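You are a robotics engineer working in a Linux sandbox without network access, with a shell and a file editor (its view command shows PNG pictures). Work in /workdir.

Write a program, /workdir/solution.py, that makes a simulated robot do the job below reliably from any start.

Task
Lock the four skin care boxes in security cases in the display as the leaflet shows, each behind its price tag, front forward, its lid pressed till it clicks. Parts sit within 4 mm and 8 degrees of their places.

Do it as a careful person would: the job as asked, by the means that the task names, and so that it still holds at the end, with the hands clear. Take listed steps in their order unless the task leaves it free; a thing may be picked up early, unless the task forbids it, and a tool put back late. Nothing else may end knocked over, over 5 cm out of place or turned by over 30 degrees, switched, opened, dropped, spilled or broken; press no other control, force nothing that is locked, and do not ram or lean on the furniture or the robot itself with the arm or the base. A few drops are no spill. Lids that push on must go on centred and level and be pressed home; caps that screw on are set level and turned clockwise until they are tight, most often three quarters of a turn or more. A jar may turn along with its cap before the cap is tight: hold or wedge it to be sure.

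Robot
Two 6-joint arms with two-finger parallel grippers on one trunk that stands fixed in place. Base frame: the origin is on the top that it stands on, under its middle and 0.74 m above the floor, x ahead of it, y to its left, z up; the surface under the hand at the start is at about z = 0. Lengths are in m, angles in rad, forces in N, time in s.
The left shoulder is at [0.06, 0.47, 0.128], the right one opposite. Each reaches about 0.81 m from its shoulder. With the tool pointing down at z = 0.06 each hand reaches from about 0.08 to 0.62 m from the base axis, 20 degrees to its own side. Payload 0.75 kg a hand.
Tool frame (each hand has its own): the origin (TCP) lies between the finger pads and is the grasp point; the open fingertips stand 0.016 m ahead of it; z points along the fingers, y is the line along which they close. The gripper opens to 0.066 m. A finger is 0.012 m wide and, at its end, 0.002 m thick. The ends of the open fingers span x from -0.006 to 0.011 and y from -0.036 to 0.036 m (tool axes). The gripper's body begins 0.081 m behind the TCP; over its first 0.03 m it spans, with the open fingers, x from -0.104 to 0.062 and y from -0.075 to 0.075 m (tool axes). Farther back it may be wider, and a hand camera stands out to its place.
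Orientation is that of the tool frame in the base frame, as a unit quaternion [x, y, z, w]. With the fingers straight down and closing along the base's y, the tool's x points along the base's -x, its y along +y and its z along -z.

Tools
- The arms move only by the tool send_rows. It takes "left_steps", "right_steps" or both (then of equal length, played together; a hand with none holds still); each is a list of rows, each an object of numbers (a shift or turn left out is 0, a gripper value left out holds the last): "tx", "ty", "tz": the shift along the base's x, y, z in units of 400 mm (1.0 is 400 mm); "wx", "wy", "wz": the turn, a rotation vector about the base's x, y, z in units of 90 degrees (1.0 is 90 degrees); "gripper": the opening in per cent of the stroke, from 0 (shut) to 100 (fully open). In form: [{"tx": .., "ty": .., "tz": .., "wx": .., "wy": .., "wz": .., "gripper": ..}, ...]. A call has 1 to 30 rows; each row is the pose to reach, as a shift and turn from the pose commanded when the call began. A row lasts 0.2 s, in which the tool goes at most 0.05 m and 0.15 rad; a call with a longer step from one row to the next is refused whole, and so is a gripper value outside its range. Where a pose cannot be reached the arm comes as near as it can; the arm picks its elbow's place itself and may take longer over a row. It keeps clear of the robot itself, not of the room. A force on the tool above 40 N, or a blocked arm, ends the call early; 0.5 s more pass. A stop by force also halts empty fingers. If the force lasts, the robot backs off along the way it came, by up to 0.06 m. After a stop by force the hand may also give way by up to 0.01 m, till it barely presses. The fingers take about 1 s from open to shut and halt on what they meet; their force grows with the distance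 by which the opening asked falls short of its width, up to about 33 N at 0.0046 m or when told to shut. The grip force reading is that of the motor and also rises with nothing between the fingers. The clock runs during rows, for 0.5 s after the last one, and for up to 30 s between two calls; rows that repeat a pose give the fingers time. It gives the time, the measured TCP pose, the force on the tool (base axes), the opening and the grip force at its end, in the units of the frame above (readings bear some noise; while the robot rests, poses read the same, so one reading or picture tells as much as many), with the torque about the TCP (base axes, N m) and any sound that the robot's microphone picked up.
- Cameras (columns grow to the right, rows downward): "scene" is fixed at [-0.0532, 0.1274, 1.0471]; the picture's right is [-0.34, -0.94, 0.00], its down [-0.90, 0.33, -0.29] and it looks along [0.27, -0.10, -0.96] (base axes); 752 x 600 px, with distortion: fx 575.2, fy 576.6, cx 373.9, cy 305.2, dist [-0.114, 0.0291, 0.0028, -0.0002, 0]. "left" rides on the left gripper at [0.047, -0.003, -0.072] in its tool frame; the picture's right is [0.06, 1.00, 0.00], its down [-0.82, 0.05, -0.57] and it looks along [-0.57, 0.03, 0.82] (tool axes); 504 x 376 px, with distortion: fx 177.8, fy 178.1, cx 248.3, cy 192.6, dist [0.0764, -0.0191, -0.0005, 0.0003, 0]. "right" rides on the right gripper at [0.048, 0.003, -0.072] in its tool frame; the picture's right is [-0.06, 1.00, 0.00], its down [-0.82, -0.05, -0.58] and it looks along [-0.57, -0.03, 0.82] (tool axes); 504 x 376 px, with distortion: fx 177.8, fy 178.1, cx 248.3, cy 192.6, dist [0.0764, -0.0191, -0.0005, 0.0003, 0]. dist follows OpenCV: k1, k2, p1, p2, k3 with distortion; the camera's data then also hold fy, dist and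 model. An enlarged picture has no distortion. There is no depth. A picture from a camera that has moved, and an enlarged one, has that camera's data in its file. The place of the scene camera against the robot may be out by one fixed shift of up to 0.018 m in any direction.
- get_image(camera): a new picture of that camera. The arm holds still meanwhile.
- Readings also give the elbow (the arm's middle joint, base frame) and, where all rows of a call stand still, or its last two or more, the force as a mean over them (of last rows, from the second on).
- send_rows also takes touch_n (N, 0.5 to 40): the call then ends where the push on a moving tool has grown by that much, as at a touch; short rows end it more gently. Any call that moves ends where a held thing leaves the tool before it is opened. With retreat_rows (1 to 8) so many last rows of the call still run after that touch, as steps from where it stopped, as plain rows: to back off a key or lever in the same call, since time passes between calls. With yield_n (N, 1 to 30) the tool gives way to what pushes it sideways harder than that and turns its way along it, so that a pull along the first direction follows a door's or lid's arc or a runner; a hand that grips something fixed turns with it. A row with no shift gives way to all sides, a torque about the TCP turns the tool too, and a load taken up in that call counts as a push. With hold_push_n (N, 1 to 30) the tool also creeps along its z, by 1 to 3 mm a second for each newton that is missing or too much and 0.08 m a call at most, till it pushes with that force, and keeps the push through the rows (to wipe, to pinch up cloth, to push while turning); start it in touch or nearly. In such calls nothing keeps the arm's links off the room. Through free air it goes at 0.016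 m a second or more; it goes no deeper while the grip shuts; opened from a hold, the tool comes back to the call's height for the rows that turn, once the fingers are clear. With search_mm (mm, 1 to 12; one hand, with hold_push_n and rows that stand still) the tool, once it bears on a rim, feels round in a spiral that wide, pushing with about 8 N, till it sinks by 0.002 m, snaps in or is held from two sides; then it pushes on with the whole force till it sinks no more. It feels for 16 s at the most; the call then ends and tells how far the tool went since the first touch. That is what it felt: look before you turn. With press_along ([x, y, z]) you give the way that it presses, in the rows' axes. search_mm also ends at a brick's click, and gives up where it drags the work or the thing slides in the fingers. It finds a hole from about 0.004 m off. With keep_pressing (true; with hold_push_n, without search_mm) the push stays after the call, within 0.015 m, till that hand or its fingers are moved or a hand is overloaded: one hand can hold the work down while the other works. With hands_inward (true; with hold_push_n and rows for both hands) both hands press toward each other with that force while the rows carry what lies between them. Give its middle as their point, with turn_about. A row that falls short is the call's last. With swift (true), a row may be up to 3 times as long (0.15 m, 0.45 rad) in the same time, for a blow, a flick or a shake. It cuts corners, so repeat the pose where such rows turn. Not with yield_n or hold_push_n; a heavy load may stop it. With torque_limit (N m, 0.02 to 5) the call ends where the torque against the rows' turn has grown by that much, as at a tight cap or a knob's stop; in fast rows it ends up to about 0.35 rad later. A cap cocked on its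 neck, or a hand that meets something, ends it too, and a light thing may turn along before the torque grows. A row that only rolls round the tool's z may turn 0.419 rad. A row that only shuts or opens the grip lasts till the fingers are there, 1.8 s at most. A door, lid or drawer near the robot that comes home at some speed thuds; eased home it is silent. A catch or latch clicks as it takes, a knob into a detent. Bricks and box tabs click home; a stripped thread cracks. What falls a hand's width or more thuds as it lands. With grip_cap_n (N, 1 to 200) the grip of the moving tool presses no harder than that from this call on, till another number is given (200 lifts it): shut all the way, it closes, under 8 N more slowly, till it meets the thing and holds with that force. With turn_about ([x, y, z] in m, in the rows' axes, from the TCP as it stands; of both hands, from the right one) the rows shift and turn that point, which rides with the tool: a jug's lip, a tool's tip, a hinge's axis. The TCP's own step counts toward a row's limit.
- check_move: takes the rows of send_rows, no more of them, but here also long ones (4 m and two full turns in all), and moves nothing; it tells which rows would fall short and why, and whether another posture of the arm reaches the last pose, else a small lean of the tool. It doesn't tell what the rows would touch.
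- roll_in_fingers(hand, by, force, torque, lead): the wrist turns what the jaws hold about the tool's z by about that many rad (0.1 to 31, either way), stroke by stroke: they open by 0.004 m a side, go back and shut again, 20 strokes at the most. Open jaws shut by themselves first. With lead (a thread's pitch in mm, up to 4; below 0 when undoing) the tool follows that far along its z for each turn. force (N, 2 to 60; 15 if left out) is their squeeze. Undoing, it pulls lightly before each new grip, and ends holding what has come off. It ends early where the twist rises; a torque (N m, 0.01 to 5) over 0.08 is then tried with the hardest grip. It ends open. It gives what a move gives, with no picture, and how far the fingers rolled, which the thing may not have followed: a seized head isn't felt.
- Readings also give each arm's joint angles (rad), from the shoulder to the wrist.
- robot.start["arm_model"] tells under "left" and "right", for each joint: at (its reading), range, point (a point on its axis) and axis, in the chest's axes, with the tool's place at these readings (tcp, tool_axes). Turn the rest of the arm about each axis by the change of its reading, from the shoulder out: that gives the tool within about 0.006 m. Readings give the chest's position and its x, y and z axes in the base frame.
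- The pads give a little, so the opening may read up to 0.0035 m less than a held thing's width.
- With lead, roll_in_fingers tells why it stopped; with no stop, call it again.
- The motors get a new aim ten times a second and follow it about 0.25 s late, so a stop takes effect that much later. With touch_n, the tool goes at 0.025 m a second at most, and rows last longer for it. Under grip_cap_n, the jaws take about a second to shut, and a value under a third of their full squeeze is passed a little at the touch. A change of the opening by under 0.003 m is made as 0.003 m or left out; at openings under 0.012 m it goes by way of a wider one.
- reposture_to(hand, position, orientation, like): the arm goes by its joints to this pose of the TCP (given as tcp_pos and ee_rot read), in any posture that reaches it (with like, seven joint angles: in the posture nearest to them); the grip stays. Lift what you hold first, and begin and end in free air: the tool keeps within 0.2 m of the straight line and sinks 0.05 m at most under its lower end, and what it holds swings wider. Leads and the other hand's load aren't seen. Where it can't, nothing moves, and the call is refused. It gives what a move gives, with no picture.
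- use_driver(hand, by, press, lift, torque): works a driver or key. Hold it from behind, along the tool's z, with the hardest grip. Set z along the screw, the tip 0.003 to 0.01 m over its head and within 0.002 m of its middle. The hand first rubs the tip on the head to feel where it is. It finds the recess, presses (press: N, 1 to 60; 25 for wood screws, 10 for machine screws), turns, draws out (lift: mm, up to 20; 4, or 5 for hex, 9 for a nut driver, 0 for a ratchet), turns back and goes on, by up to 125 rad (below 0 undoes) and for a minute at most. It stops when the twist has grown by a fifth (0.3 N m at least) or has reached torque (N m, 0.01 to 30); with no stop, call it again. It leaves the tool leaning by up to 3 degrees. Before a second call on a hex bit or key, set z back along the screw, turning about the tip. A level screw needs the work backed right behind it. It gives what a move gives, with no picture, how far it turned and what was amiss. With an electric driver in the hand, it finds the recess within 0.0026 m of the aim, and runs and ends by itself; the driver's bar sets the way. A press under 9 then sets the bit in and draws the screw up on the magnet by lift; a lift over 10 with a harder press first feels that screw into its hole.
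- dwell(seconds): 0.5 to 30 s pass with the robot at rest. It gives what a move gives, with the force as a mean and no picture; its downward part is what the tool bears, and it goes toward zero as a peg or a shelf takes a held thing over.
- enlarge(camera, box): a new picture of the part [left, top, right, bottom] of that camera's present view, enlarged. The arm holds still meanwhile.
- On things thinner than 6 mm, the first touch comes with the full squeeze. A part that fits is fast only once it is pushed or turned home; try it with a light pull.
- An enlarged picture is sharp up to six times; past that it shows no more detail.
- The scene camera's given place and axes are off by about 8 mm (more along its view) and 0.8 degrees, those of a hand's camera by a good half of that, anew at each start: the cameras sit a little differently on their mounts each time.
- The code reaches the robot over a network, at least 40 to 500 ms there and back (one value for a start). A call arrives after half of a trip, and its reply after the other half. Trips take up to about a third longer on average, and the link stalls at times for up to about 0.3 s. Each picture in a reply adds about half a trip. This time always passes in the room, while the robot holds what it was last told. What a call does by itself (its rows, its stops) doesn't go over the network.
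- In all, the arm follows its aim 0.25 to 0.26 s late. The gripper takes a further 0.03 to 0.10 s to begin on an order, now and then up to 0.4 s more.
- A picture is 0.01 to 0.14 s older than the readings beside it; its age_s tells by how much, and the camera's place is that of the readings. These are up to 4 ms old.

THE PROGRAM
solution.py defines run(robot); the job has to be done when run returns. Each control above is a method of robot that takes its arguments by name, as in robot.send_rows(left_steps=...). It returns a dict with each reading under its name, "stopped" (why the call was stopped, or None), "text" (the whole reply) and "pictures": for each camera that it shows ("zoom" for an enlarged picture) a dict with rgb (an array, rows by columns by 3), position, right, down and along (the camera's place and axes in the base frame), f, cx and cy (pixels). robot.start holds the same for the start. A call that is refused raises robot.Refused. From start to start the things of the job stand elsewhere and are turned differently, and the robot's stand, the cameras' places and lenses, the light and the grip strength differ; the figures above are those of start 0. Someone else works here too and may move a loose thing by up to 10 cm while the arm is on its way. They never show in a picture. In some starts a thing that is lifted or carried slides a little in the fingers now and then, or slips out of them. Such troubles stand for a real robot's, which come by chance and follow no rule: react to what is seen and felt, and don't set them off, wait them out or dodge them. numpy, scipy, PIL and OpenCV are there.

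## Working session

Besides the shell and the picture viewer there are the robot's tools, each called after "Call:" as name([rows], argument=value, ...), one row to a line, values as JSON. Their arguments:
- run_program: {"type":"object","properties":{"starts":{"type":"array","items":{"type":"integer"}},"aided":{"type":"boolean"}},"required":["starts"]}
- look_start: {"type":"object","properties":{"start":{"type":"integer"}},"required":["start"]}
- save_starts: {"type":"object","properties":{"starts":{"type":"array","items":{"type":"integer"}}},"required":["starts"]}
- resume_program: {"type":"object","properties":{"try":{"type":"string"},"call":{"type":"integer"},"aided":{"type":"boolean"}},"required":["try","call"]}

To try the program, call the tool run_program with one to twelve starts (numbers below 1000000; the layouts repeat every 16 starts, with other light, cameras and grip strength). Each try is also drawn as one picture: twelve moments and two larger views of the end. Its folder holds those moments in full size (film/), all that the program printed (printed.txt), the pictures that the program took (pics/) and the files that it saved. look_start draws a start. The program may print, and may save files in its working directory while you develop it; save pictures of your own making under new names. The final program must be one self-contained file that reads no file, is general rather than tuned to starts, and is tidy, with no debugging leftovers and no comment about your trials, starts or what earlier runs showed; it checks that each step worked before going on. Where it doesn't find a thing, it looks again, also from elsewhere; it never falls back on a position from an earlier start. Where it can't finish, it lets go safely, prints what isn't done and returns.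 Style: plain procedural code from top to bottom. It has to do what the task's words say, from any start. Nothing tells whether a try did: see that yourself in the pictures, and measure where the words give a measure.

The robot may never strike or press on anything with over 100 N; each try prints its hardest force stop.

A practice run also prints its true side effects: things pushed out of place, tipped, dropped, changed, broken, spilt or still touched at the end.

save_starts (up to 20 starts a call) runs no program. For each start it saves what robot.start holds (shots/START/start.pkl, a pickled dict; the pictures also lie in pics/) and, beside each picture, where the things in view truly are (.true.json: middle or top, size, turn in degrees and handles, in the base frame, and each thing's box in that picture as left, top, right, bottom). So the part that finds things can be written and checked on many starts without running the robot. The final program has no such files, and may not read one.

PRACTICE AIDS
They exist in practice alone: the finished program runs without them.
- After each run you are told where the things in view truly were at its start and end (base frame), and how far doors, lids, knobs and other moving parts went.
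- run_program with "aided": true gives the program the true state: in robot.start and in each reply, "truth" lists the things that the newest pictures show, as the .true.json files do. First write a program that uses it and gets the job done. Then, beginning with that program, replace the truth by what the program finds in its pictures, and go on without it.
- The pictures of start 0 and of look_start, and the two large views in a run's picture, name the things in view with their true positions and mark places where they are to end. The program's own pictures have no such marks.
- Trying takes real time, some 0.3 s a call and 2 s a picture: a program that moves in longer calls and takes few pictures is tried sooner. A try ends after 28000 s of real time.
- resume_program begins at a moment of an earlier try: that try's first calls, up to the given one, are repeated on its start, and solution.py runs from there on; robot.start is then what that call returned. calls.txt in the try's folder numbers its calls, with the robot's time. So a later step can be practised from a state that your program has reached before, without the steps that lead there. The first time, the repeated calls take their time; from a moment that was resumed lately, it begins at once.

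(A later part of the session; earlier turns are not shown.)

```bash
cd /workdir && cat src/30_arm* src/35_motion* src/40_eyes*
```

```text
# ---------------------------------------------------------------- arm geometry

UPPER_ARM, ELBOW_OFFSET, FOREARM, HAND_LENGTH = np.hypot(0.3, 0.06), np.arctan2(0.06, 0.3), 0.3, 0.1997
JOINT_LOW = np.array([-2.9, -1.7, 0.3, -1.6, 0.15, -3.02])
JOINT_HIGH = np.array([2.9, 1.2, 3.05, 1.6, 2.18, 3.02])


def links(hand, q):
    """Elbow, wrist, tool pose and joint axes at these joint angles."""
    waist = rot_z(q[0])
    fore = waist @ rot_y(q[1] + q[2])
    rolled = fore @ rot_z(q[3])
    R = rolled @ rot_y(q[4]) @ rot_z(q[5])
    elbow = SHOULDER[hand] + UPPER_ARM * (waist @ rot_y(q[1] + ELBOW_OFFSET))[:, 2]
    wrist = elbow + FOREARM * fore[:, 2]
    axes = np.array([UP, waist[:, 1], waist[:, 1], fore[:, 2], rolled[:, 1], R[:, 2]])
    return elbow, wrist, pose(wrist + HAND_LENGTH * R[:, 2], R), axes


def tool_pose(hand, q):
    return links(hand, q)[2]


def joint_angles(hand, T):
    """Joint angles for a tool pose; beyond reach, those of the stretched arm."""
    w = T[:3, 3] - HAND_LENGTH * T[:3, 2] - SHOULDER[hand]
    c = np.clip((w @ w - UPPER_ARM ** 2 - FOREARM ** 2) / (2 * UPPER_ARM * FOREARM), -1, 0.975)
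    bend, swing = np.arccos(c), np.arctan2(w[1], w[0])
    lean = np.arctan2(np.hypot(w[0], w[1]), w[2]) - np.arctan2(FOREARM * np.sin(bend), UPPER_ARM + FOREARM * c)
    M = (rot_z(swing) @ rot_y(lean + bend)).T @ T[:3, :3]
    return np.array([swing, lean - ELBOW_OFFSET, bend + ELBOW_OFFSET, np.arctan2(M[1, 2], M[0, 2]),
                     np.arccos(np.clip(M[2, 2], -1, 1)), np.arctan2(M[2, 1], -M[2, 0])])


def joint_room(q):
    """The least distance of any joint from its limit."""
    return min((q - JOINT_LOW).min(), (JOINT_HIGH - q).min())


def jacobian(hand, q):
    elbow, wrist, T, axes = links(hand, q)
    pivots = np.array([SHOULDER[hand], SHOULDER[hand], elbow, wrist, wrist, wrist])
    return np.c_[np.cross(axes, T[:3, 3] - pivots), axes].T


def lever(arm_vector):
    """How a nudge of a frame moves a frame that is fixed to it at this distance."""
    A = np.eye(6)
    A[:3, 3:] = np.cross(arm_vector, np.eye(3))
    return A


# ---------------------------------------------------------------- moving by the readings

LAG_UP = np.array([3.0, -2.0, 1.0, 3.0, 5.0, 3.0]) / 1000
LAG_DOWN = np.array([-3.0, -36.0, -15.0, -3.0, -4.0, -3.0]) / 1000


def reading(job, hand):
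    return pose(job["reply"][hand + "_tcp_pos"], Rotation.from_quat(job["reply"][hand + "_ee_rot"]).as_matrix())


def reposture(job, hand, T):
    """Go to a pose in free air; the pose commanded is then known exactly."""
    q, side = joint_angles(hand, T), -np.sign(SHOULDER[hand][1])
    job["reply"] = job["robot"].reposture_to(hand=hand, position=T[:3, 3].tolist(),
                                             orientation=Rotation.from_matrix(T[:3, :3]).as_quat().tolist(),
                                             like=np.insert(q * [side, 1, 1, side, 1, side], 2, 0).tolist())
    job[hand].update(command=T, synced=True)


def rows_to(start, poses):
    """Rows from a commanded pose through these poses; past half a turn, they keep turning the same way."""
    steps = [offset(T, start) for T in poses]
    for before, step in zip(steps, steps[1:]):
        step[3:] -= 2 * np.pi * unit(step[3:]) * (norm(step[3:] - before[3:]) > np.pi)
    return [dict(zip(("tx", "ty", "tz", "wx", "wy", "wz"), (step / np.repeat([0.4, np.pi / 2], 3)).tolist())) for step in steps]


def send(job, hand, commands, opening=None):
    """Play commanded poses, with more rows between those that lie too far apart."""
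    arm = job[hand]
    poses = []
    for T in commands:
        last = poses[-1] if poses else arm["command"]
        d = offset(T, last)
        n = int(max(norm(d[:3]) / 0.049, norm(d[3:]) / 0.148)) + 1
        poses += [nudged(last, d * (i + 1) / n) for i in range(n)]
    while poses:
        batch = list(itertools.takewhile(lambda T: norm(offset(T, arm["command"])[3:]) < 2.9, poses[:30]))
        rows = rows_to(arm["command"], batch)
        if opening is not None:
            for row in rows:
                row["gripper"] = float(np.clip(100 * opening / STROKE, 0, 100))
        reply = job["reply"] = job["robot"].send_rows(**{hand + "_steps": rows})
        arm["command"], poses = batch[-1], poses[len(batch):]
        if arm["load"] and any(sound in str(reply.get("heard")) for sound in ("snap", "click")):
            arm["load"]["clicked"] = True
        if "out of reach" in reply["text"]:
            arm["failed"].append(true_tool(hand, joint_angles(hand, batch[-1]), arm["errors"]))
        if reply["stopped"] or "out of reach" in reply["text"]:
            for side in HANDS if reply["stopped"] else [hand]:
                job[side].update(command=reading(job, side), synced=False)
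            raise Trouble("the %s arm fell short: %s" % (hand, reply["stopped"] or "out of reach"))


def lag_scale(hand, q):
    """The shoulder's friction grows with the load of the outstretched arm."""
    return np.array([1, max(norm((links(hand, q)[1] - SHOULDER[hand])[:2]), 0.12) / 0.43, 1, 1, 1, 1])


def follow(job, hand, path, opening=None):
    """Take the joints along a path, each commanded ahead by its friction lag, and learn that lag anew."""
    arm = job[hand]
    first = last = joint_angles(hand, reading(job, hand))
    ahead = (joint_angles(hand, arm["command"]) - first) / lag_scale(hand, first)
    way, commands = np.zeros(6), []
    for q in path:
        going = np.abs(q - last) > 0.0012
        way = np.where(going, np.sign(q - last), way)
        last = np.where(going, q, last)
        lag = np.where(way > 0, arm["lag_up"], np.where(way < 0, arm["lag_down"], ahead))
        commands.append(tool_pose(hand, np.clip(q + lag * lag_scale(hand, q), JOINT_LOW - 0.1, JOINT_HIGH + 0.015)))
    send(job, hand, commands + commands[-1:], opening)
    now = joint_angles(hand, reading(job, hand))
    behind = (joint_angles(hand, arm["command"]) - now) / lag_scale(hand, now)
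    if arm["synced"] and np.abs(now - path[-1]).max() < 0.02:
        arm["lag_up"] += 0.5 * (way > 0) * np.clip(behind - arm["lag_up"], -0.006, 0.006)
        arm["lag_down"] += 0.5 * (way < 0) * np.clip(behind - arm["lag_down"], -0.006, 0.006)


def timed(hand, corners, speed):
    """Joint angles, one set a row, along a line of joint angles; it starts and ends slowly."""
    poses = [tool_pose(hand, q) for q in corners]
    steps = [offset(b, a) for a, b in zip(poses, poses[1:])]
    marks = np.r_[0, np.cumsum([max(norm(d[:3]) / (0.2 * speed), norm(d[3:]) / 0.13, 1e-6) for d in steps])]
    pace = np.ones(int(marks[-1] + 1.9))
    pace[0] *= 0.7
    pace[-1] *= 0.35
    at = np.cumsum(pace) / pace.sum() * marks[-1]
    return np.array([np.interp(at, marks, column) for column in np.transpose(corners)]).T


# ---------------------------------------------------------------- where a hand truly is
# The readings are off by errors that the hand camera reveals.  A Kalman filter keeps them for each arm:
# joint offsets (6), sag (2), the foot's place (6), the tool's seat (6) and a rest that changes on the way (6).

ERROR_SIZE = np.r_[[2.5 * DEG] * 6, [DEG] * 2, [2 * MM] * 3, [0.3 * DEG] * 3, [2 * MM] * 3, [0.6 * DEG] * 3, [MM] * 3, [0.3 * DEG] * 3]


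def sag(q, errors):
    return np.array([0, errors[6] * (np.sin(q[1]) + np.sin(q[1] + q[2]) - 1), errors[7] * (np.sin(q[1] + q[2]) - 1), 0, 0, 0])


def foot_error(hand, errors):
    return nudged(pose(SHOULDER[hand]), errors[8:14]) @ pose(-SHOULDER[hand])


def true_tool(hand, q, errors):
    """The tool's true pose at these readings of the joints."""
    T = tool_pose(hand, q + errors[:6] + sag(q, errors))
    return nudged(foot_error(hand, errors) @ T @ nudged(pose(), errors[14:20]), errors[20:])


def joints_for(job, hand, T):
    """The readings of the joints at which the tool truly has this pose."""
    errors = job[hand]["errors"]
    T = inverse(foot_error(hand, errors)) @ nudged(T, -errors[20:]) @ inverse(nudged(pose(), errors[14:20]))
    q = joint_angles(hand, T) - errors[:6]
    return q - sag(q, errors)


def joints_now(job, hand):
    return joint_angles(hand, reading(job, hand))


def tool_now(job, hand):
    return true_tool(hand, joints_now(job, hand), job[hand]["errors"])


def error_gradient(hand, q, errors, mount):
    """The true pose of what is mounted on the tool, and how it moves with each error."""
    T = true_tool(hand, q, errors) @ mount
    return T, np.array([offset(true_tool(hand, q, errors + 1e-5 * e) @ mount, T) / 1e-5 for e in np.eye(len(errors))]).T


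def doubt_at(job, hand, q):
    """How far the tool may be from where it is thought to be at these joint angles (one standard deviation)."""
    H = error_gradient(hand, q, job[hand]["errors"], pose())[1][:3]
    return np.sqrt(np.linalg.eigvalsh(H @ job[hand]["doubt"] @ H.T).max())


def camera_mount(picture, given):
    """How well a picture shows the open fingers, and where the hand camera sits by them."""
    fits = []
    for depth in (-8 * MM, 0, 8 * MM):
        fingers = dict(kind="fingers", pose=pose(given[:3, 2] * depth), cov=spread(8, 0.5))
        for shift, _ in best_shifts(picture, [visible_edges(picture, given, fingers)], 30, 2, 1):
            fingers["pose"] = shifted(fingers["pose"], given[:3, :2] @ shift * 0.07 / picture["f"])
            fits += fit([picture], steady(given), [fingers])[1]
    best = max(fits, key=lambda fingers: fingers["support"], default=dict(support=0, pose=pose()))
    return best["support"], inverse(best["pose"]) @ given if best["support"] > 0.4 else given


def mask_fingers(job, hand, picture):
    covered = np.zeros_like(picture["free"])
    for side in (-1, 1):
        outline = finger_outline(side, job["reply"][hand + "_width"])
        rest = outline[[3, 0, 0]] + np.array([(1.5, 200, 0), (-10, 200, -25), (-10, 3, -25)]) * MM * [1, side, 1]
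        cv2.fillPoly(covered, [np.rint(project(picture, job[hand]["mount"], np.r_[outline, rest])[0]).astype(np.int32)], 1)
    covered[:16] = 1
    picture["free"] &= 1 - cv2.dilate(covered, np.ones((7, 7), np.uint8))
    return picture


def picture_of(job, camera):
    return prepare(job["robot"].get_image(camera=camera)["pictures"][camera])


def among(thing, things):
    return any(thing is other for other in things)


def without(job, thing):
    """The job as it would stand without this thing."""
    return dict(job, things=[other for other in job["things"] if other is not thing])


def on_table(job):
    """The things whose place is known and that no hand holds."""
    return [thing for thing in job["things"] if not thing.get("lost") and not thing.get("held")]


def present_grip(picture, arm):
    """The grip that fits the picture best: the last one, or one to which the load can have slid between the pads."""
    eye = steady(arm["mount"])
    load = dict(arm["load"], held=False, pose=inverse(arm["grip"]), cov=spread(2, 3))
    last = fit([picture], eye, [load], (5, 3, 2))[1][0]
    if last["support"] > 0.8:
        return arm["grip"]
    guesses = []
    for turn, drop, sideways in itertools.product(np.arange(-30, 31, 5) * DEG, np.arange(-4, 25, 4) * MM, np.arange(-12, 13, 3) * MM):
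        T = pose(PAD + (sideways, 0, drop), rot_y(turn)) @ pose(-PAD) @ load["pose"]
        edges = visible_edges(picture, eye["pose"], dict(load, pose=T))
        guesses += [(score - 0.3 * abs(turn), T) for _, score in best_shifts(picture, [edges], 3, 3, 1)]
    best, most = arm["grip"], last["support"] + 0.1
    for _, T in sorted(guesses, key=lambda guess: -guess[0])[:6]:
        new = fit([picture], eye, [dict(load, pose=T, cov=spread(np.array([5, 1, 5]), np.array([2, 6, 1])))])[1][0]
        merit = new["support"] * min(1, new["seen"] / max(last["seen"], 1)) ** 0.5 - 0.4 * norm(offset(new["pose"], load["pose"])[3:])
        if merit > most:
            best, most = inverse(new["pose"]), merit
    return best


def anchored(job, thing):
    """A part has little play in its slot, so each picture reckons it from its place anew."""
    kind = thing["kind"]
    if thing.get("slot") is None:
        return thing
    return dict(thing, prior=turned_like(goal_pose(job, kind, thing["slot"]), thing["pose"], kind),
                cov=resting(1.3, 1.5) if kind in BOXES else resting(0.8, 1))


def learn_errors(arm, hand, q, camera):
    """Correct an arm's errors by the measured pose of its camera."""
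    before = arm["errors"]
    for _ in range(3):
        eye, H = error_gradient(hand, q, arm["errors"], arm["mount"])
        S = H @ arm["doubt"] @ H.T
        gain = arm["doubt"] @ H.T @ np.linalg.inv(S)
        arm["errors"] = before + gain @ (offset(camera["pose"], eye) + H @ (arm["errors"] - before))
    arm["doubt"] = arm["doubt"] - gain @ (S - camera["cov"]) @ gain.T


def look(job, hand, focus=(), picture=None):
    """Measure the hand, its load and the things in its view.  False if the picture doesn't match what is expected."""
    picture = mask_fingers(job, hand, picture or picture_of(job, hand))
    arm, q = job[hand], joints_now(job, hand)
    kept = np.r_[np.ones(20), np.full(6, np.exp(-norm(q - arm["looked_at"]) / 0.3))]
    arm["errors"] = arm["errors"] * kept
    arm["doubt"] = arm["doubt"] * np.outer(kept, kept) + np.diag(ERROR_SIZE ** 2 * np.r_[np.full(20, 0.0004), 1.15 - kept[20:] ** 2])
    arm["looked_at"] = q
    eye, H = error_gradient(hand, q, arm["errors"], arm["mount"])
    camera = dict(pose=eye, cov=H @ arm["doubt"] @ H.T)
    blur = 2.5 * picture["f"] * np.sqrt(np.trace(camera["cov"][3:, 3:]) / 3 + np.trace(camera["cov"][:3, :3]) / 3 / 0.17 ** 2)
    load = [arm["load"]] if arm["load"] else []
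    for thing in load:
        arm["grip"] = present_grip(picture, arm)
        thing["pose"] = eye @ inverse(arm["grip"] @ arm["mount"])
        thing["cov"] = lever(thing["pose"][:3, 3] - tool_now(job, hand)[:3, 3])
        thing["cov"] = thing["cov"] @ spread(2, 3) @ thing["cov"].T
    known = on_table(job) + load
    amount = {id(thing): visible_edges(picture, eye, thing, known)["weight"].sum() for thing in known}
    near = [t for t in on_table(job) if amount[id(t)] > 3 and t["kind"] != "leaflet" and (among(t, focus) or not t.get("missed"))]
    chosen = load + sorted(near, key=lambda t: -amount[id(t)] - 1000 * among(t, focus))[:7]
    others = [thing for thing in known if not among(thing, chosen)]
    start = [anchored(job, thing) for thing in chosen]
    refined, fitted = align(picture, camera, start, others, blur if blur > 7 else 0)
    if match(fitted) < 0.8:
        wider = align(picture, camera, start, others, max(1.5 * blur, 16))
        if match(wider[1]) > match(fitted) + 0.03:
            refined, fitted = wider
    arm.update(picture=picture, eye=refined)
    for thing in known:
        thing.update(seen=0, support=0)
    for thing, new in zip(chosen, fitted):
        thing.update(seen=new["seen"], support=new["support"])
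    for thing, new in zip(load, fitted):
        if confirmed(thing):
            arm["grip"] = inverse(new["pose"]) @ refined["pose"] @ inverse(arm["mount"])
            thing["pose"] = new["pose"] if match(fitted) >= 0.5 else tool_now(job, hand) @ inverse(arm["grip"])
    if match(fitted) < 0.5:
        return False
    learn_errors(arm, hand, q, refined)
    for thing, new in list(zip(chosen, fitted))[len(load):]:
        if thing["kind"] == "display":
            if confirmed(thing) and thing.get("missed"):
                thing.update(pose=new["pose"], cov=resting(0.8, 0.2), missed=False)
        elif confirmed(thing):
            if thing.get("slot") is None or thing["seen"] > 12 and thing["support"] > 0.75:
                thing.update(pose=new["pose"], cov=new["cov"] + resting(0.4, 0.4))
            if not among(thing, focus):
                read(picture, refined["pose"], thing, known)
            thing["missed"] = False
        elif thing["seen"] > 18 and thing["support"] < 0.2 and thing.get("slot") is None:
            thing["missed"] = True
    return True


def confirmed(thing):
    """Whether the last picture showed a thing where it is thought to be."""
    return thing["seen"] > 6 and thing["support"] > 0.55


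# ---------------------------------------------------------------- the scene camera

STAND = dict(kind="stand", pose=pose(), cov=spread(0.3, 0.03))


def enlarged(job, picture, point):
    """An enlarged picture of the scene camera that shows some 0.3 m round a point."""
    at, depth = project(picture, job["scene"]["pose"], point)
    ray = (at - picture["centre"]) / picture["f"]
    uv = picture["centre"] + picture["f"] * ray * (1 + np.dot(picture["barrel"], [ray @ ray, (ray @ ray) ** 2]))
    whole = np.array(picture["free"].shape[::-1])
    half = whole / np.clip(2500 * depth / picture["f"], 1.5, 6) / 2
    uv = np.clip(uv, half, whole - half)
    return prepare(job["robot"].enlarge(camera="scene", box=[int(v) for v in np.r_[uv - half, uv + half]])["pictures"]["zoom"])


def calibrated(picture):
    """The scene camera, fitted to what stands fixed on the table from starts at several distances and rolls."""
    starts = [picture["given"] @ pose(UP * depth * MM, rot_z(roll * DEG)) for depth in (-30, -15, 0, 15, 30) for roll in (-0.8, 0.8)]
    return max((align(picture, dict(pose=T, cov=spread(12, 0.8)), [STAND], [], 45) for T in starts), key=lambda fitted: match(fitted[1]))


def first_survey(job):
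    """Calibrate the scene camera and find the things in its picture."""
    picture = picture_of(job, "scene")
    given = dict(pose=picture["given"], cov=spread(12, 0.8))
    camera, plates = calibrated(picture)
    camera = camera if match(plates) > 0.4 else given
    things = search(picture, camera, [kind for kind in COUNT for _ in range(COUNT[kind])], [], 0.38)
    pictures = [picture]
    for reaches in ((5, 3, 2, 2), (8, 5, 3, 2, 2)):
        start = [dict(thing, cov=resting(10, 5)) for thing in things]
        camera, (_, *things) = fit(pictures, dict(given, pose=camera["pose"], prior=given["pose"]), [STAND] + start, reaches)
        job["scene"] = camera
        if len(pictures) == 1:
            points = [t["pose"][:3, 3] for t in things if t["kind"] in BOXES or (t["kind"] != "display" and t["merit"] < 0.7)]
            points += [p for t in things if t["kind"] == "display" for p in place(t["pose"], [(-0.09, 0, 0), (0.09, 0, 0)])]
            pictures += [enlarged(job, picture, point) for point in points]
    things = [t for t in things if t["support"] > (0.3 if t["kind"] == "leaflet" else 0.5)]
    job["things"] = [dict(t, cov=t["cov"] + resting(0.4, 0.4 * (t["kind"] != "display"))) for t in things]
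    job["bare"] = without_parts(picture, camera["pose"], job["things"])
    for thing, zoom in itertools.product(job["things"], pictures[1:]):
        read(zoom, camera["pose"], thing, job["things"])
```

```bash
cd /workdir && cat src/27_fallen* && cat dev/harness.py dev/x_long.py dev/x_inj.py dev/ed.py dev/tt.py
```

```text
# ---------------------------------------------------------------- finding a thing that fell or was moved

def silhouettes(picture, camera, things, margin):
    """The pixels that these things cover, with a margin."""
    covered = np.zeros_like(picture["free"])
    for thing in things:
        corners = np.array(list(itertools.product((-0.5, 0.5), repeat=3))) * (SIZE[thing["kind"]] + 2 * margin)
        uv = project(picture, camera, place(thing["pose"], corners))[0]
        cv2.fillConvexPoly(covered, cv2.convexHull(np.rint(uv).astype(np.int32)), 1)
    return covered


def parts_among(things):
    return [thing for thing in things if thing["kind"] not in ("display", "leaflet")]


def without_parts(picture, camera, things):
    """The picture's colours with the parts painted out."""
    covered = silhouettes(picture, camera, parts_among(things), 7 * MM)
    return cv2.inpaint(np.clip(picture["rgb"], 0, 255).astype(np.uint8), covered, 5, cv2.INPAINT_TELEA).astype(np.float32)


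def covered_by(picture, camera, chain):
    """The pixels that a chain of balls covers; each row of it is a middle and a radius."""
    covered, balls = np.zeros_like(picture["free"]), np.linspace(chain[:-1], chain[1:], 16).reshape(-1, 4)
    for uv, depth, radius in zip(*project(picture, camera, balls[:, :3]), balls[:, 3]):
        if depth > 0.05:
            cv2.circle(covered, np.rint(uv).astype(int).tolist(), int(radius * picture["f"] / depth), 1, -1)
    return covered


def arm_chain(hand, q):
    elbow, wrist, T, _ = links(hand, q)
    upper = (rot_z(q[0]) @ rot_y(q[1]))[:, 2]
    middles = [SHOULDER[hand] + length * upper for length in (0, 0.09, 0.25)] + [elbow, wrist, place(T, (-0.02, 0, -0.1)), T[:3, 3]]
    return np.c_[middles, (0.055, 0.035, 0.04, 0.07, 0.06, 0.1, 0.06)]


def robot_cover(job, picture):
    """The pixels of a scene picture that the arms, the post or its head may cover."""
    chains = [np.array([(0, 0, 0.03, 0.04), (-0.02, 0, 0.11, 0.026), (-0.15, 0, 0.55, 0.026), (-0.13, 0, 0.62, 0.03), (-0.12, 0, 0.68, 0.07)])]
    chains += [arm_chain(hand, joints_now(job, hand)) for hand in HANDS]
    return np.max([covered_by(picture, job["scene"]["pose"], chain) for chain in chains], axis=0)


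def unexplained(job, picture):
    """The pixels of a scene picture that differ from the bare table and that neither a known thing nor the robot covers."""
    now, bare = [cv2.GaussianBlur(rgb, (0, 0), 1) + 15 for rgb in (picture["rgb"], job["bare"])]
    ratio = np.log(now / bare)
    ratio -= np.median(ratio, axis=(0, 1))
    light = ratio.mean(axis=-1)
    changed = ((light < -0.45) | (light > 0.25) | (norm(ratio - light[..., None]) > 0.08)).astype(np.uint8)
    covered = silhouettes(picture, job["scene"]["pose"], parts_among(on_table(job)), 3 * MM) | robot_cover(job, picture)
    return cv2.morphologyEx(changed & picture["free"] & (1 - covered), cv2.MORPH_OPEN, np.ones((2, 2), np.uint8))


def changed_patches(picture, camera, changed, size):
    """The largest patches of changed pixels over the table that a thing of this size could make, each as its pixels."""
    uv = np.argwhere(changed)[:, ::-1].astype(float)
    spots = np.array([sighted(picture, camera, at, 0.03) for at in uv]).reshape(-1, 3)
    inside = np.all((spots[:, :2] > TABLE[0, 0, :2]) & (spots[:, :2] < TABLE[-1, -1, :2]), axis=1)
    uv, patches = uv[inside], []
    while len(uv) > 25 and len(patches) < 4:
        trials = uv[::len(uv) // 200 + 1]
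        radius = 0.6 * size * picture["f"] / norm(spots[inside].mean(axis=0) - camera[:3, 3])
        middle = trials[np.argmax([(norm(uv - at) < radius).sum() for at in trials])]
        near = norm(uv - uv[norm(uv - middle) < 1.3 * radius].mean(axis=0)) < 1.3 * radius
        patches += [uv[near]] * bool(near.sum() > 25)
        uv = uv[~near] if near.sum() > 25 else uv[:0]
    return patches


def attitudes(kind):
    """Turns, some 15 degrees apart, that cover the ways in which a thing can lie."""
    period, turns = 90 if SIZE[kind][0] == SIZE[kind][1] else 180, []
    for lean in range(0, 91 if kind in BOXES else 181, 15):
        count = max(1, round(period * np.sin(lean * DEG) / 15))
        for roll, turn in itertools.product(np.arange(count) * period / count, range(0, 360 if lean % 180 else period, 15)):
            turns.append(rot_z(turn * DEG) @ rot_x(lean * DEG) @ rot_z(roll * DEG))
    return turns


def flat(T):
    return np.abs(T[2, :3]).max() > 0.998


def half_height(kind, R):
    """How far a thing reaches below its middle."""
    return np.abs(R[2, :3]) @ SIZE[kind] / 2


def over_display(job, point):
    return np.all(np.abs(place(inverse(display_of(job)["pose"]), point)[:2]) < SIZE["display"][:2] / 2 + 3 * MM)


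def poses_near(job, zoom, kind, spot, turns):
    """Fits of a thing near a spot in an enlarged picture: flat on the table or on the display, or aslant at any height."""
    eye, known = job["scene"]["pose"], on_table(job)
    uv, depth = project(zoom, eye, spot)
    radius, guesses, fits = 0.42 * SIZE[kind].max() * zoom["f"] / depth, [], []
    for R in turns:
        thing = dict(kind=kind, tumbled=True, pose=pose(sighted(zoom, eye, uv, half_height(kind, R) + 0.012), R))
        shifts = best_shifts(zoom, [visible_edges(zoom, eye, thing)], radius, max(1, round(radius / 10)), 1)
        guesses += [(score, uv + shift, R) for shift, score in shifts]
    for _, at, R in sorted(guesses, key=lambda guess: -guess[0])[:8 + len(turns) // 40]:
        for level in (0, SIZE["display"][2]) if flat(R) else (0.02,):
            thing = dict(kind=kind, tumbled=True, aslant=not flat(R), cov=resting(20, 15) if flat(R) else spread(15, 12),
                         pose=pose(sighted(zoom, eye, at, half_height(kind, R) + level), R))
            if thing["aslant"]:
                thing["pose"] = fit([zoom], steady(eye), [thing], (10, 8, 5, 3))[1][0]["pose"]
                fits += fit([zoom], steady(eye), [thing], (9, 6, 4, 3, 2, 2))[1]
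            elif (level > 0) == over_display(job, thing["pose"][:3, 3]):
                thing = fit([zoom], steady(eye), [thing], (9, 6, 4, 3, 2, 2), known)[1][0]
                fits += [] if any(overlap(thing, other) for other in known) else [thing]
    return fits


def rated(zoom, eye, thing, covers):
    """A fit with its merit: by its edges, by its colour and by the share of the changed pixels that it covers."""
    colour = min(1, 0.55 + filled(zoom, eye, thing, []) * 0.9) * (filled(zoom, eye, thing, []) > 0.1)
    merit = thing["support"] * min(1, thing["seen"] / 20) * colour * min(1, 0.2 + covers)
    return dict(thing, merit=merit - 0.06 * thing["aslant"], zoom=zoom)


def fits_in_scene(job, picture, kind, enough):
    """The poses in which the scene camera may show a missing thing, the likeliest first.  The search ends at a merit that is enough."""
    eye, known, fits = job["scene"]["pose"], on_table(job), []
    for slot in seats_for(job, kind):
        thing = dict(kind=kind, aslant=False, pose=goal_pose(job, kind, slot), cov=resting(2, 3))
        zoom = enlarged(job, picture, thing["pose"][:3, 3])
        fits.append(rated(zoom, eye, fit([zoom], steady(eye), [thing], (9, 6, 4, 3, 2), known)[1][0], 1))
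    patches = changed_patches(picture, eye, unexplained(job, picture), SIZE[kind].max())
    patches += [np.argwhere(silhouettes(picture, eye, [other], 0))[:, ::-1] for other in known if other.get("missed")]
    patches = [(patch.astype(int), sighted(picture, eye, patch.mean(axis=0), 0.03)) for patch in patches if len(patch)]
    zooms = [enlarged(job, picture, spot) for _, spot in patches]
    for aslant, ((patch, spot), zoom) in itertools.product((False, True), zip(patches, zooms)):
        if not aslant or max([thing["merit"] for thing in fits] + [0]) < enough:
            for thing in poses_near(job, zoom, kind, spot, [R for R in attitudes(kind) if flat(R) != aslant]):
                fits.append(rated(zoom, eye, thing, silhouettes(picture, eye, [thing], 3 * MM)[patch[:, 1], patch[:, 0]].mean()))
    distinct = []
    for thing in sorted(fits, key=lambda thing: -thing["merit"] - 0.15 * (not thing["aslant"])):
        if thing["merit"] > 0.3 and not any(within(thing["pose"], other["pose"], kind, 6 * MM, 8 * DEG) for other in distinct):
            distinct.append(thing)
    return sorted(distinct[:6], key=lambda thing: -thing["merit"])


def turned_like(T, like, kind):
    """Among the poses that give a thing the same outline, the one that is turned most like another."""
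    return min((T @ S for S in symmetries(kind, kind in BOXES)), key=lambda T: norm(offset(T, like)[3:]))


def within(T, other, kind, shift, turn):
    d = offset(turned_like(T, other, kind), other)
    return norm(d[:3]) < shift and norm(d[3:]) < turn


def cross_checked(job, picture, camera, guess):
    """A fit in the scene camera's picture, refined and rated anew in a hand camera's, which tells its distance."""
    ray, kind = unit(guess["pose"][:3, 3] - job["scene"]["pose"][:3, 3]), guess["kind"]
    loose = spread(1.5, 5)
    loose[:3, :3] += np.outer(ray, ray) * (10 * MM) ** 2
    starts = [] if guess["aslant"] else [dict(guess, cov=resting(2, 3))]
    starts += [dict(guess, pose=shifted(guess["pose"], ray * depth), cov=loose, aslant=True) for depth in np.arange(-96, 37, 12) * MM]
    fits = [fit([picture], camera, [start], (8, 5, 3, 2, 2), on_table(job))[1][0] for start in starts
            if start["pose"][2, 3] > half_height(kind, start["pose"]) - 8 * MM]
    most = max([thing["seen"] for thing in fits] + [20])
    for thing in fits:
        thing["support"] *= min(1, thing["seen"] / (0.5 * most))
        thing["merit"] = (guess["merit"] + thing["support"] - 0.12 * thing["aslant"]) / 2
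    return max(fits, key=lambda thing: thing["merit"], default=dict(guess, merit=0))


# ================= development harness
import pickle, time, traceback, os, sys
np.set_printoptions(precision=3,suppress=True,linewidth=170)
_LOG=open('log.txt','w'); _N=[0]; _JOB=[None]
def log(*a): print(*a,file=_LOG); _LOG.flush()
def fmt(d): return '['+' '.join('%5.1f'%v for v in d[:3]/MM)+' |'+' '.join('%5.2f'%v for v in d[3:]/DEG)+']'
def _draw(picture,camera,things,scale=2,gain=1.3):
    im=np.clip(picture['rgb']*gain,0,255).astype(np.uint8)[:,:,::-1].copy()
    im[picture['free']==0]=im[picture['free']==0]//2+np.array([60,0,0],np.uint8)
    im=cv2.resize(im,None,fx=scale,fy=scale,interpolation=cv2.INTER_CUBIC)
    for t in things:
        e=visible_edges(picture,camera,t,things)
        if len(e['uv'])==0: continue
        d,tr=edge_points(picture,e,2)
        for u,dd,w in zip(e['uv'],d,tr):
            cv2.circle(im,tuple(np.rint(((u+0.5)*scale-0.5)*16).astype(int)),18,(0,255,0) if w>0.3 and abs(dd)<1.2 else (0,0,255),-1,cv2.LINE_AA,4)
    return im
LIMIT=globals().get('LIMIT',700); SEED=globals().get('SEED',0); INJECT=globals().get('INJECT',0); MOST_DROPS=globals().get('MOST_DROPS',3)
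class _Rec:
    def __init__(s,r): s._r=r; s.start=r.start; s.Refused=r.Refused; s.n=0; s.moves=[]; s.truth=None; s.asked=0; s.drop=None; s.rng=np.random.default_rng(int(r.start['pictures']['scene']['rgb'][::7,::7].sum())+SEED); s.drops=0
    def __getattr__(s,name):
        def call(**kw):
            s.n+=1
            s.asked+=name=='check_move'
            if s.n-s.asked>LIMIT or s.asked>1500: raise RuntimeError('call limit')
            dropping=None
            if s.drop and name=='send_rows' and s.drop['hand']+'_steps' in kw and len(kw[s.drop['hand']+'_steps'])>1:
                key=s.drop['hand']+'_steps'; rows=kw[key]
                if s.drop['rows']<len(rows) or s.drop.get('force'):
                    k=min(s.drop['rows'],len(rows)-1); kw={key:rows[:k]+[dict(x,gripper=min(100,100*(s.drop['width']+0.004)/STROKE)) for x in (rows[k:]+rows[-1:]*2)[:3]]}
                    dropping=key; s.drop=None; s.drops+=1; log('  INJECT drop in row',k,'of',len(rows))
                else: s.drop['rows']-=len(rows)
            try:
                r=getattr(s._r,name)(**kw)
                if dropping: s.n+=1; r=dict(s._r.send_rows(**{dropping:[dict(gripper=0)]}),stopped='injected: the held thing left the tool')
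            except s.Refused as e: log('  REFUSED',name,str(e)[:200]); raise
            if 'clock' in r and 'left_tcp_pos' in r:
                s.clock=r['clock']; s.moves.append((s.n,name,kw,{k:v for k,v in r.items() if k not in('pictures','truth')}))
                extra=[l for l in r['text'].split('\n') if l.split(':')[0] not in r or 'heard' in l or 'out of reach' in l]
                if r.get('stopped') or extra: log('   #%d t=%.0f'%(s.n,r['clock']),name,'STOPPED' if r.get('stopped') else '',r.get('stopped') or '',' / '.join(extra)[:400])
            if r.get('truth'): s.truth=r['truth']
            s.last=r
            return r
        return call
def _wrap(name,before=None,after=None):
    f=globals()[name]
    def g(*a,**k):
        c=before(*a,**k) if before else None
        r=f(*a,**k)
        if after: after(c,r,*a,**k)
        return r
    globals()[name]=g
def _state(job): return {k:({a:b for a,b in v.items() if a!='picture'} if k in HANDS else v) for k,v in job.items() if k not in('robot','reply','bare')}|dict(reply={k:v for k,v in job['reply'].items() if k!='pictures'})
def _look0(job,hand,focus=(),picture=None,**k):
    _JOB[0]=job; return job[hand]['errors'],pickle.dumps(_state(job)),job[hand].get('grip'),time.process_time()
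def _look1(c,ok,job,hand,focus=(),picture=None,**k):
    _N[0]+=1; arm=job[hand]; R=job['robot']; os.makedirs('looks',exist_ok=True)
    things=on_table(job)+([arm['load']] if arm['load'] else [])
    s='  L%03d #%d t=%.0f %s %s %.1fs arm%s'%(_N[0],R.n,job['reply']['clock'],hand[0],'ok' if ok else 'FAIL',time.process_time()-c[3],fmt(offset(tool_now(job,hand),true_tool(hand,joints_now(job,hand),c[0]))))
    if arm['load']:
        s+=' inhand'+fmt(offset(inverse(arm['grip']),inverse(c[2])))
        if _GOAL: s+=' goal'+fmt(offset(arm['load']['pose'],seat_of(job,_GOAL[0])))
    s+=' '+' '.join('%s%s:%.2f/%.0f'%('*' if t.get('held') else '',''.join(w[0] for w in t['kind'].split()),t['support'],t['seen']) for t in things if t.get('seen',0)>3)
    log(s)
    cv2.imwrite('looks/%03d.jpg'%_N[0],_draw(arm['picture'],arm['eye']['pose'],things))
    P=arm['picture']; pickle.dump((c[1],hand,dict({k:P[k] for k in('free','f','centre','given','barrel')},rgb=P['rgb'].astype(np.float16)),[[i for i,t in enumerate(job['things']) if t is f][0] for f in focus],getattr(R,'truth',None)),open('looks/%03d.pkl'%_N[0],'wb'))
_wrap('look',_look0,_look1)
_GOAL=[]
def _pick0(job,plan,*a,**k):
    _GOAL[:]=[]; t=plan['thing']; R=job['robot']
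    log('PICK #%d t=%.0f'%(R.n,job['reply']['clock']),t['kind'],t['pose'][:3,3],plan['hand'],'tilt %.0f cost %.1f'%(np.degrees(np.arcsin((t['pose']@plan['grip'])[2,0])),plan['cost']),'DETOUR %s'%plan['goal'][:3,3] if plan['slot'] is None else 'slot %d'%plan['slot'],'read' if t.get('read') else '')
    pickle.dump(_state(job),open('state_%03d.pkl'%R.n,'wb'))
def _pick1(c,r,job,plan,*a,**k):
    R=job['robot']; log('  gripped %.1f force %.0f'%(job['reply'][plan['hand']+'_width']/MM,job['reply'][plan['hand']+'_grip_force']))
    if plan.get('drop') or R.rng.random()<INJECT and R.drops<MOST_DROPS:
        R.drop=dict(hand=plan['hand'],width=plan['width'],rows=int(R.rng.integers(2,6) if R.rng.random()<0.35 else R.rng.integers(5,26)),force=plan.get('drop')==2)
_wrap('pick',_pick0,_pick1)
_wrap('let_go',lambda job,*a,**k: setattr(job['robot'],'drop',None))
def _put0(job,plan): _GOAL[:]=[plan]
def _put1(c,r,job,plan): log('  PUT slot',plan['slot'],fmt(offset(plan['thing']['pose'],plan['goal'])))
_wrap('put',_put0,_put1)
def _press1(c,r,job,hand):
    out=[]
    for n,name,kw,r in job['robot'].moves:
        if n>c:
            W=rot_z(joint_angles(hand,reading(dict(reply=r),hand))[0]); out.append('%s%s'%(np.round(np.array(r[hand+'_force'])@W).astype(int),'*'*('heard' in r)))
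    log('  PRESS',*out)
_wrap('press',lambda job,hand: job['robot'].n,_press1)
def _things(job): return ' '.join('%s%s(%.0f,%.0f,%.0f)%s'%(''.join(w[0] for w in t['kind'].split()),'' if upright(t['pose']) else '~',*(t['pose'][:3,3]/MM),''.join('!'+k for k in('lost','missed') if t.get(k))) for t in job['things'] if t['kind'] not in('leaflet',))
def _survey0(job):
    _JOB[0]=job; pickle.dump(_state(job),open('survey_%03d.pkl'%job['robot'].n,'wb')); return time.process_time()
_wrap('survey',_survey0,lambda c,r,job: log('SURVEY #%d %.1fs'%(job['robot'].n,time.process_time()-c),_things(job),absent(job)))
_wrap('first_survey',None,lambda c,r,job: log('FIRST',_things(job),absent(job)))
_wrap('visit',lambda job,point,h,*a,**k: log('VISIT #%d'%job['robot'].n,point))
_NAMES={'tall case':'tall security case','wide case':'wide security case','tall lid':'tall lock lid','wide lid':'wide lock lid'}
def _err(R,f):
    same=[u for u in R.truth or [] if u['name']==_NAMES.get(f['kind'],f['kind']+' box')]
    u=min(same,key=lambda u:norm(f['pose'][:3,3]-u['centre']),default=None)
    return '' if u is None else 'err%s/%s'%(np.round((f['pose'][:3,3]-u['centre'])/MM).astype(int),u.get('tilt',0))
def _f(R,f): return 'm%.2f z%.0f t%.0f%s %s'%(f['merit'],f['pose'][2,3]/MM,np.degrees(np.arccos(np.clip(f['pose'][2,2],-1,1))),'a'*bool(f.get('aslant')),_err(R,f))
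_wrap('take_in',None,lambda c,r,job,t,f: log('  FOUND',f['kind'],f['pose'][:3,3],_f(job['robot'],f),'slot',t['slot']))
_K=[0]
def _crop(P,cam,things,c,s):
    uv,dp=project(P,cam,c); r=int(0.075*P['f']/dp*s)
    return cv2.resize(cv2.getRectSubPix(_draw(P,cam,things,s,1.4),(2*r,2*r),tuple(map(float,uv*s))),(300,300),interpolation=cv2.INTER_AREA)
def _fits1(c,fits,job,picture,kind,enough):
    R=job['robot']; _K[0]+=1; os.makedirs('finds',exist_ok=True)
    log('  FITS%d %s %.0fs'%(_K[0],kind,time.process_time()-c),' | '.join(_f(R,f) for f in fits[:3]))
    cv2.imwrite('finds/%02d_scene.jpg'%_K[0],np.where(unexplained(job,picture)[...,None]>0,np.uint8([255,0,255]),np.clip(picture['rgb']*1.3,0,255).astype(np.uint8)[:,:,::-1]))
    if fits: cv2.imwrite('finds/%02d_fit.jpg'%_K[0],_crop(fits[0]['zoom'],job['scene']['pose'],fits[:1]+on_table(job),fits[0]['pose'][:3,3],1))
_wrap('fits_in_scene',lambda *a: time.process_time(),_fits1)
def _cross1(c,f,job,picture,camera,guess):
    c=f['merit']; log('    cross',_f(job['robot'],guess),'->',_f(job['robot'],f))
    if c>_K[-1]*(len(_K)>1): cv2.imwrite('finds/%02d_hand.jpg'%_K[0],_crop(picture,camera['pose'],[f]+on_table(job),f['pose'][:3,3],3)); _K[1:]=[c]
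_wrap('cross_checked',None,_cross1)
_wrap('examine',lambda *a: _K.__delitem__(slice(1,None)))
_wrap('present_grip',lambda p,arm: time.process_time(),lambda c,r,p,arm: log('  SLID %.1fs'%(time.process_time()-c),fmt(offset(inverse(r),inverse(arm['grip'])))) if r is not arm['grip'] else None)
_wrap('plan_move',lambda *a: time.process_time(),lambda c,r,*a: log('  planned in %.1fs'%(time.process_time()-c)) if time.process_time()-c>4 else None)
_T=Trouble.__init__
_TR=[]
def _trouble(s,*a): log('  TROUBLE',*a); _TR.append(str(a[0])[:60]); _T(s,*a)
Trouble.__init__=_trouble
_run=run
def run(robot):
    R=_Rec(robot)
    try: _run(R)
    except Exception: tb='\n'.join(l[:150] for l in traceback.format_exc().split('\n') if l.strip(' ^~')); print('CRASH',tb[-300:]); log(tb)
    print(len(_TR),'troubles',_TR[:4])
    pickle.dump(R.moves,open('moves.pkl','wb'))
    if _JOB[0]: pickle.dump(_state(_JOB[0]),open('state_end.pkl','wb'))
LIMIT=900


INJECT=0.17; MOST_DROPS=2
def sub(path,a,b):
    path='/workdir/src/'+path.replace('.py','')+'.py'
    s=open(path).read(); assert s.count(a)==1,(path,a,s.count(a)); open(path,'w').write(s.replace(a,b))
def redef(path,name,text):
    """replace a top-level def"""
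    import re
    path='/workdir/src/'+path.replace('.py','')+'.py'; s=open(path).read()
    m=re.search(r'^def %s\(.*?(?=^\S|\Z)'%name,s,re.S|re.M) if False else None
    a=s.index('def %s('%name); assert a==0 or s[a-1]=='\n'
    m=re.search(r'\n\n\n(?=\S)|\Z',s[a:]); b=a+m.start()
    open(path,'w').write(s[:a]+text.strip('\n')+('\n' if b==len(s) else '')+s[b:] if text else s[:a]+s[b:].lstrip('\n'))
import sys,pickle,glob,numpy as np
r,a,b=sys.argv[1],int(sys.argv[2]),int(sys.argv[3]); last={}
for k in range(a,b+1):
    truth=pickle.load(open('/workdir/runs/%s/looks/%03d.pkl'%(r,k),'rb'))[4] or []
    out=[]
    for t in truth:
        if any(n in t['name'] for n in sys.argv[4:]):
            out.append('%s%s/%s'%(''.join(w[0] for w in t['name'].split()),np.round(np.array(t['centre'])*1000).astype(int).tolist(),t.get('tilt','')))
    print(k,*out)
```

```bash
cd /workdir && tail -42 runs/038_start135/log.txt | cut -c1-260; sed -n '/L080/,/L096/p' runs/038_start126/log.txt | cut -c1-260
```

```text
VISIT #408 [0.42 0.28 0.  ]
  L111 #410 t=751 l ok 0.2s arm[ -0.7   1.1  -0.0 |-0.14  0.23  0.11] d:0.65/51 sf:0.61/6 wl:0.72/18 wl:0.80/10 tl:0.78/27
VISIT #410 [0.26 0.34 0.  ]
  L112 #412 t=754 l ok 0.2s arm[ -0.1  -0.7  -0.5 |-0.09 -0.11  0.02] d:0.72/89 s:0.28/10 tl:0.68/36 wl:0.87/12 wl:0.80/8 tl:0.92/23
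VISIT #412 [0.25 0.5  0.  ]
  L113 #414 t=758 l ok 0.1s arm[  0.5   0.1   0.2 | 0.22 -0.21 -0.07] d:0.65/69 s:0.33/10 tl:0.71/26 wl:0.86/8 wl:1.00/5 tl:0.81/18
VISIT #414 [0.14 0.15 0.  ]
  L114 #416 t=762 l ok 0.1s arm[  0.0   0.3   0.1 |-0.05  0.19  0.09] d:0.98/106 wl:0.00/18
VISIT #416 [ 0.32 -0.1   0.  ]
  L115 #421 t=782 r ok 0.2s arm[ -0.1  -0.8  -0.0 | 0.07 -0.07 -0.11] d:0.60/136 s:0.60/6 sf:0.86/4 tl:0.88/46
VISIT #421 [ 0.42 -0.28  0.  ]
  L116 #424 t=792 r FAIL 0.0s arm[  0.3   0.6   0.0 |-0.10  0.06  0.06] 
VISIT #424 [ 0.26 -0.34  0.  ]
  L117 #426 t=795 r FAIL 0.0s arm[  0.0   0.0   0.0 |-0.00  0.00  0.00] 
VISIT #426 [ 0.25 -0.5   0.  ]
  L118 #428 t=798 r FAIL 0.0s arm[  0.0   0.0   0.0 |-0.00  0.00  0.00] 
VISIT #428 [ 0.14 -0.15  0.  ]
  L119 #431 t=809 r ok 0.1s arm[  0.8  -0.2   0.4 | 0.15 -0.19  0.24] d:0.97/60 wl:0.81/16
VISIT #431 [0.266 0.104 0.043]
  L120 #436 t=828 l ok 0.2s arm[  0.2  -0.5  -0.7 | 0.12  0.15 -0.01] d:0.28/155 tl:0.75/66 wl:0.65/19 wl:0.90/26 tl:0.96/19
VISIT #436 [0.265 0.104 0.033]
  L121 #438 t=830 l ok 0.1s arm[  0.3  -0.3  -0.0 | 0.03  0.01 -0.09] d:0.29/154 tl:0.71/66 wl:0.65/20 wl:0.87/25 tl:1.00/18
VISIT #438 [0.32 0.1  0.  ]
  L122 #440 t=833 l ok 0.1s arm[  0.1   0.2   0.7 |-0.16 -0.05  0.00] d:0.68/161 s:0.55/4 sf:0.65/6 tl:0.94/60 wl:0.78/17 wl:0.94/17 tl:1.00/37
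VISIT #440 [0.42 0.28 0.  ]
  L123 #442 t=836 l ok 0.3s arm[ -1.1   0.0   0.0 | 0.03 -0.16  0.11] d:0.57/106 s:0.37/10 sf:0.71/6 tl:0.91/35 wl:0.76/11 wl:1.00/7 tl:0.76/25
VISIT #442 [0.26 0.34 0.  ]
  L124 #444 t=840 l ok 0.1s arm[  0.4  -0.3   0.2 | 0.19 -0.02  0.12] d:0.69/43 s:0.36/5 tl:0.96/17
VISIT #444 [0.25 0.5  0.  ]
  L125 #446 t=844 l FAIL 0.0s arm[  0.1   0.4  -0.2 |-0.18  0.04 -0.15] 
VISIT #446 [0.14 0.15 0.  ]
  L126 #448 t=849 l ok 0.2s arm[ -0.3  -0.0  -0.2 | 0.11 -0.15  0.04] d:0.60/124 s:0.16/3 tl:0.64/18 wl:0.76/28 wl:0.82/22 tl:1.00/13
VISIT #448 [ 0.32 -0.1   0.  ]
  L127 #452 t=865 r ok 0.1s arm[ -2.1  -0.4   0.0 |-0.06  0.00  0.04] d:1.00/33 wl:0.81/5 tl:0.62/53
VISIT #452 [ 0.42 -0.28  0.  ]
  L128 #454 t=868 r FAIL 0.0s arm[  0.7   0.4   0.0 |-0.03  0.07 -0.13] 
VISIT #454 [ 0.26 -0.34  0.  ]
  L129 #456 t=873 r FAIL 0.0s arm[  0.1   0.0   0.0 |-0.00  0.01 -0.01] 
VISIT #456 [ 0.25 -0.5   0.  ]
  L130 #458 t=878 r FAIL 0.0s arm[  0.0   0.0   0.0 |-0.00  0.00 -0.00] 
VISIT #458 [ 0.14 -0.15  0.  ]
  L131 #460 t=883 r ok 0.1s arm[ -0.4   0.1   0.1 |-0.03  0.10  0.18] d:0.92/80 sf:0.99/7 wl:0.90/19 wl:1.00/6 tl:0.61/22
  L080 #371 t=370 r ok 0.1s arm[  0.6  -2.2  -1.6 | 0.75 -0.34  0.56] d:0.69/21 wl:0.91/78
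  L081 #373 t=372 r ok 0.0s arm[  0.4   0.8  -0.0 |-0.63  0.15 -0.17] wl:0.88/70
  L082 #375 t=374 r ok 0.0s arm[ -0.1   0.0   0.2 |-0.10  0.11 -0.03] wl:0.87/71
  gripped 53.4 force 28
  SLID 0.6s [ -1.4  -0.0   1.1 | 0.91 -46.26  0.08]
  L083 #378 t=381 r ok 0.9s arm[ -0.1  -0.2   0.6 | 0.02  0.02 -0.25] inhand[ -1.4  -0.0   1.1 | 0.96 -46.29  0.13] goal[ -2.1   6.3  50.2 |48.73 -1.25  0.03] d:0.54/85 s:0.89/29 sf:0.14/16 wl:0.46/27 tl:1.00/15 wc:0.00/11 tc:1.00/15 *wl:0.93/67
  TROUBLE the wide lid slid in the fingers
  L084 #381 t=385 r ok 0.3s arm[ -0.2  -0.1  -0.1 | 0.14  0.11 -0.01] inhand[ -0.0  -0.0   0.0 | 0.06  0.05  0.04] goal[ -0.1   7.8  83.7 |49.00 -1.36  0.04] d:0.65/79 s:0.88/25 sf:0.13/14 tl:0.95/16 wc:0.00/10 tc:0.16/14 tc:0.97/14 *wl:0.86/67
  L085 #383 t=389 r ok 0.7s arm[ -0.1   1.0   0.6 | 0.17  0.07  0.07] inhand[  0.0   0.1   0.2 |-0.05  0.03 -0.32] goal[  3.1   0.1  13.4 |-0.21  0.29  0.37] d:0.59/45 dc:0.80/5 *wl:0.71/67
  L086 #387 t=396 r ok 0.3s arm[ -0.3  -0.4  -0.1 | 0.03 -0.02 -0.06] d:0.32/58 dc:0.74/19 wl:0.94/16 tl:0.93/19 wl:0.92/85 wc:1.00/13
  PUT slot None [  2.0  -0.9   0.0 | 0.01 -0.00 -0.37]
VISIT #387 [ 0.302 -0.081  0.035]
  L087 #392 t=413 l ok 0.3s arm[ -0.5   0.0   0.3 |-0.07 -0.13  0.10] d:0.54/95 s:0.79/17 tl:1.00/19 wl:0.60/66 wl:1.00/34 tc:1.00/9
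PICK #392 t=413 wide lid [ 0.302 -0.08   0.035] right tilt 45 cost 5.7 DETOUR [ 0.34  -0.18   0.017] read
  L088 #396 t=428 r ok 0.3s arm[  1.1   0.5   0.1 | 0.07 -0.17  0.15] d:0.49/92 s:0.79/10 nc:1.00/4 dc:0.84/24 wl:0.75/75 wl:0.79/54 wc:1.00/4
  L089 #398 t=431 r ok 0.2s arm[ -0.1   0.2   0.4 |-0.01  0.23 -0.11] d:0.27/81 nc:0.76/5 dc:0.38/8 wl:1.00/19 wl:0.78/59 wc:0.78/9
  gripped 53.6 force 27
  L090 #401 t=439 r ok 0.5s arm[ -0.3  -0.4   0.1 | 0.85  0.18  0.41] inhand[  0.5  -0.3   0.2 | 0.80  0.31  0.52] goal[ -0.5   0.3  13.8 | 0.91  0.27 -0.39] d:0.88/17 tl:0.76/12 *wl:0.69/56
  L091 #405 t=444 r ok 0.0s arm[  0.3   0.4   0.4 |-1.19 -0.23 -0.11] d:0.94/18 tl:0.81/20 wl:1.00/70
  PUT slot None [ -0.9   0.1   0.0 | 0.00  0.00  0.56]
PICK #435 t=444 wide lid [ 0.339 -0.18   0.017] right tilt -0 cost 0.0 slot 2 read
  L092 #438 t=460 r ok 0.1s arm[ -0.0  -0.0   0.1 | 0.31  0.04 -0.38] d:0.51/56 s:0.73/12 tl:1.00/26 wl:0.85/82
  L093 #440 t=462 r ok 0.1s arm[  0.3  -0.0  -0.1 | 0.05 -0.30 -0.01] d:0.60/23 tl:1.00/9 wl:0.84/80
  gripped 53.4 force 28
  SLID 0.5s [ -0.4   0.0  -0.3 |-0.03 18.79  0.41]
  L094 #443 t=468 r ok 0.8s arm[ -0.0  -0.4  -0.7 |-0.11  0.10  0.08] inhand[ -0.4   0.0  -0.3 |-0.01 18.79  0.47] goal[ -1.2   3.9  44.2 |-17.67 -0.26 -0.40] d:0.47/68 s:0.87/26 sf:0.00/7 wl:0.67/36 tl:0.93/12 tc:0.00/7 tc:0.94/13 *wl:0.87/75
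  TROUBLE the wide lid slid in the fingers
  L095 #446 t=472 r ok 0.3s arm[ -0.5   0.2  -0.4 | 0.19  0.05 -0.02] inhand[ -0.1  -0.0  -0.0 | 0.14  1.06 -0.01] goal[ -1.4   2.7  82.4 |-18.69 -0.32 -0.57] d:0.57/65 s:0.87/23 sf:0.12/10 wl:0.14/9 tl:1.00/14 tc:0.10/11 tc:0.95/13 *wl:0.93/74
  L096 #448 t=478 r FAIL 0.0s arm[  0.2  -0.0   0.5 |-0.08  0.03  0.08] inhand[  0.1   0.0  -0.0 | 0.04 -0.14 -0.16] goal[  0.7  -4.2  12.6 |-0.81  0.30  0.02] *wl:0.93/74
```

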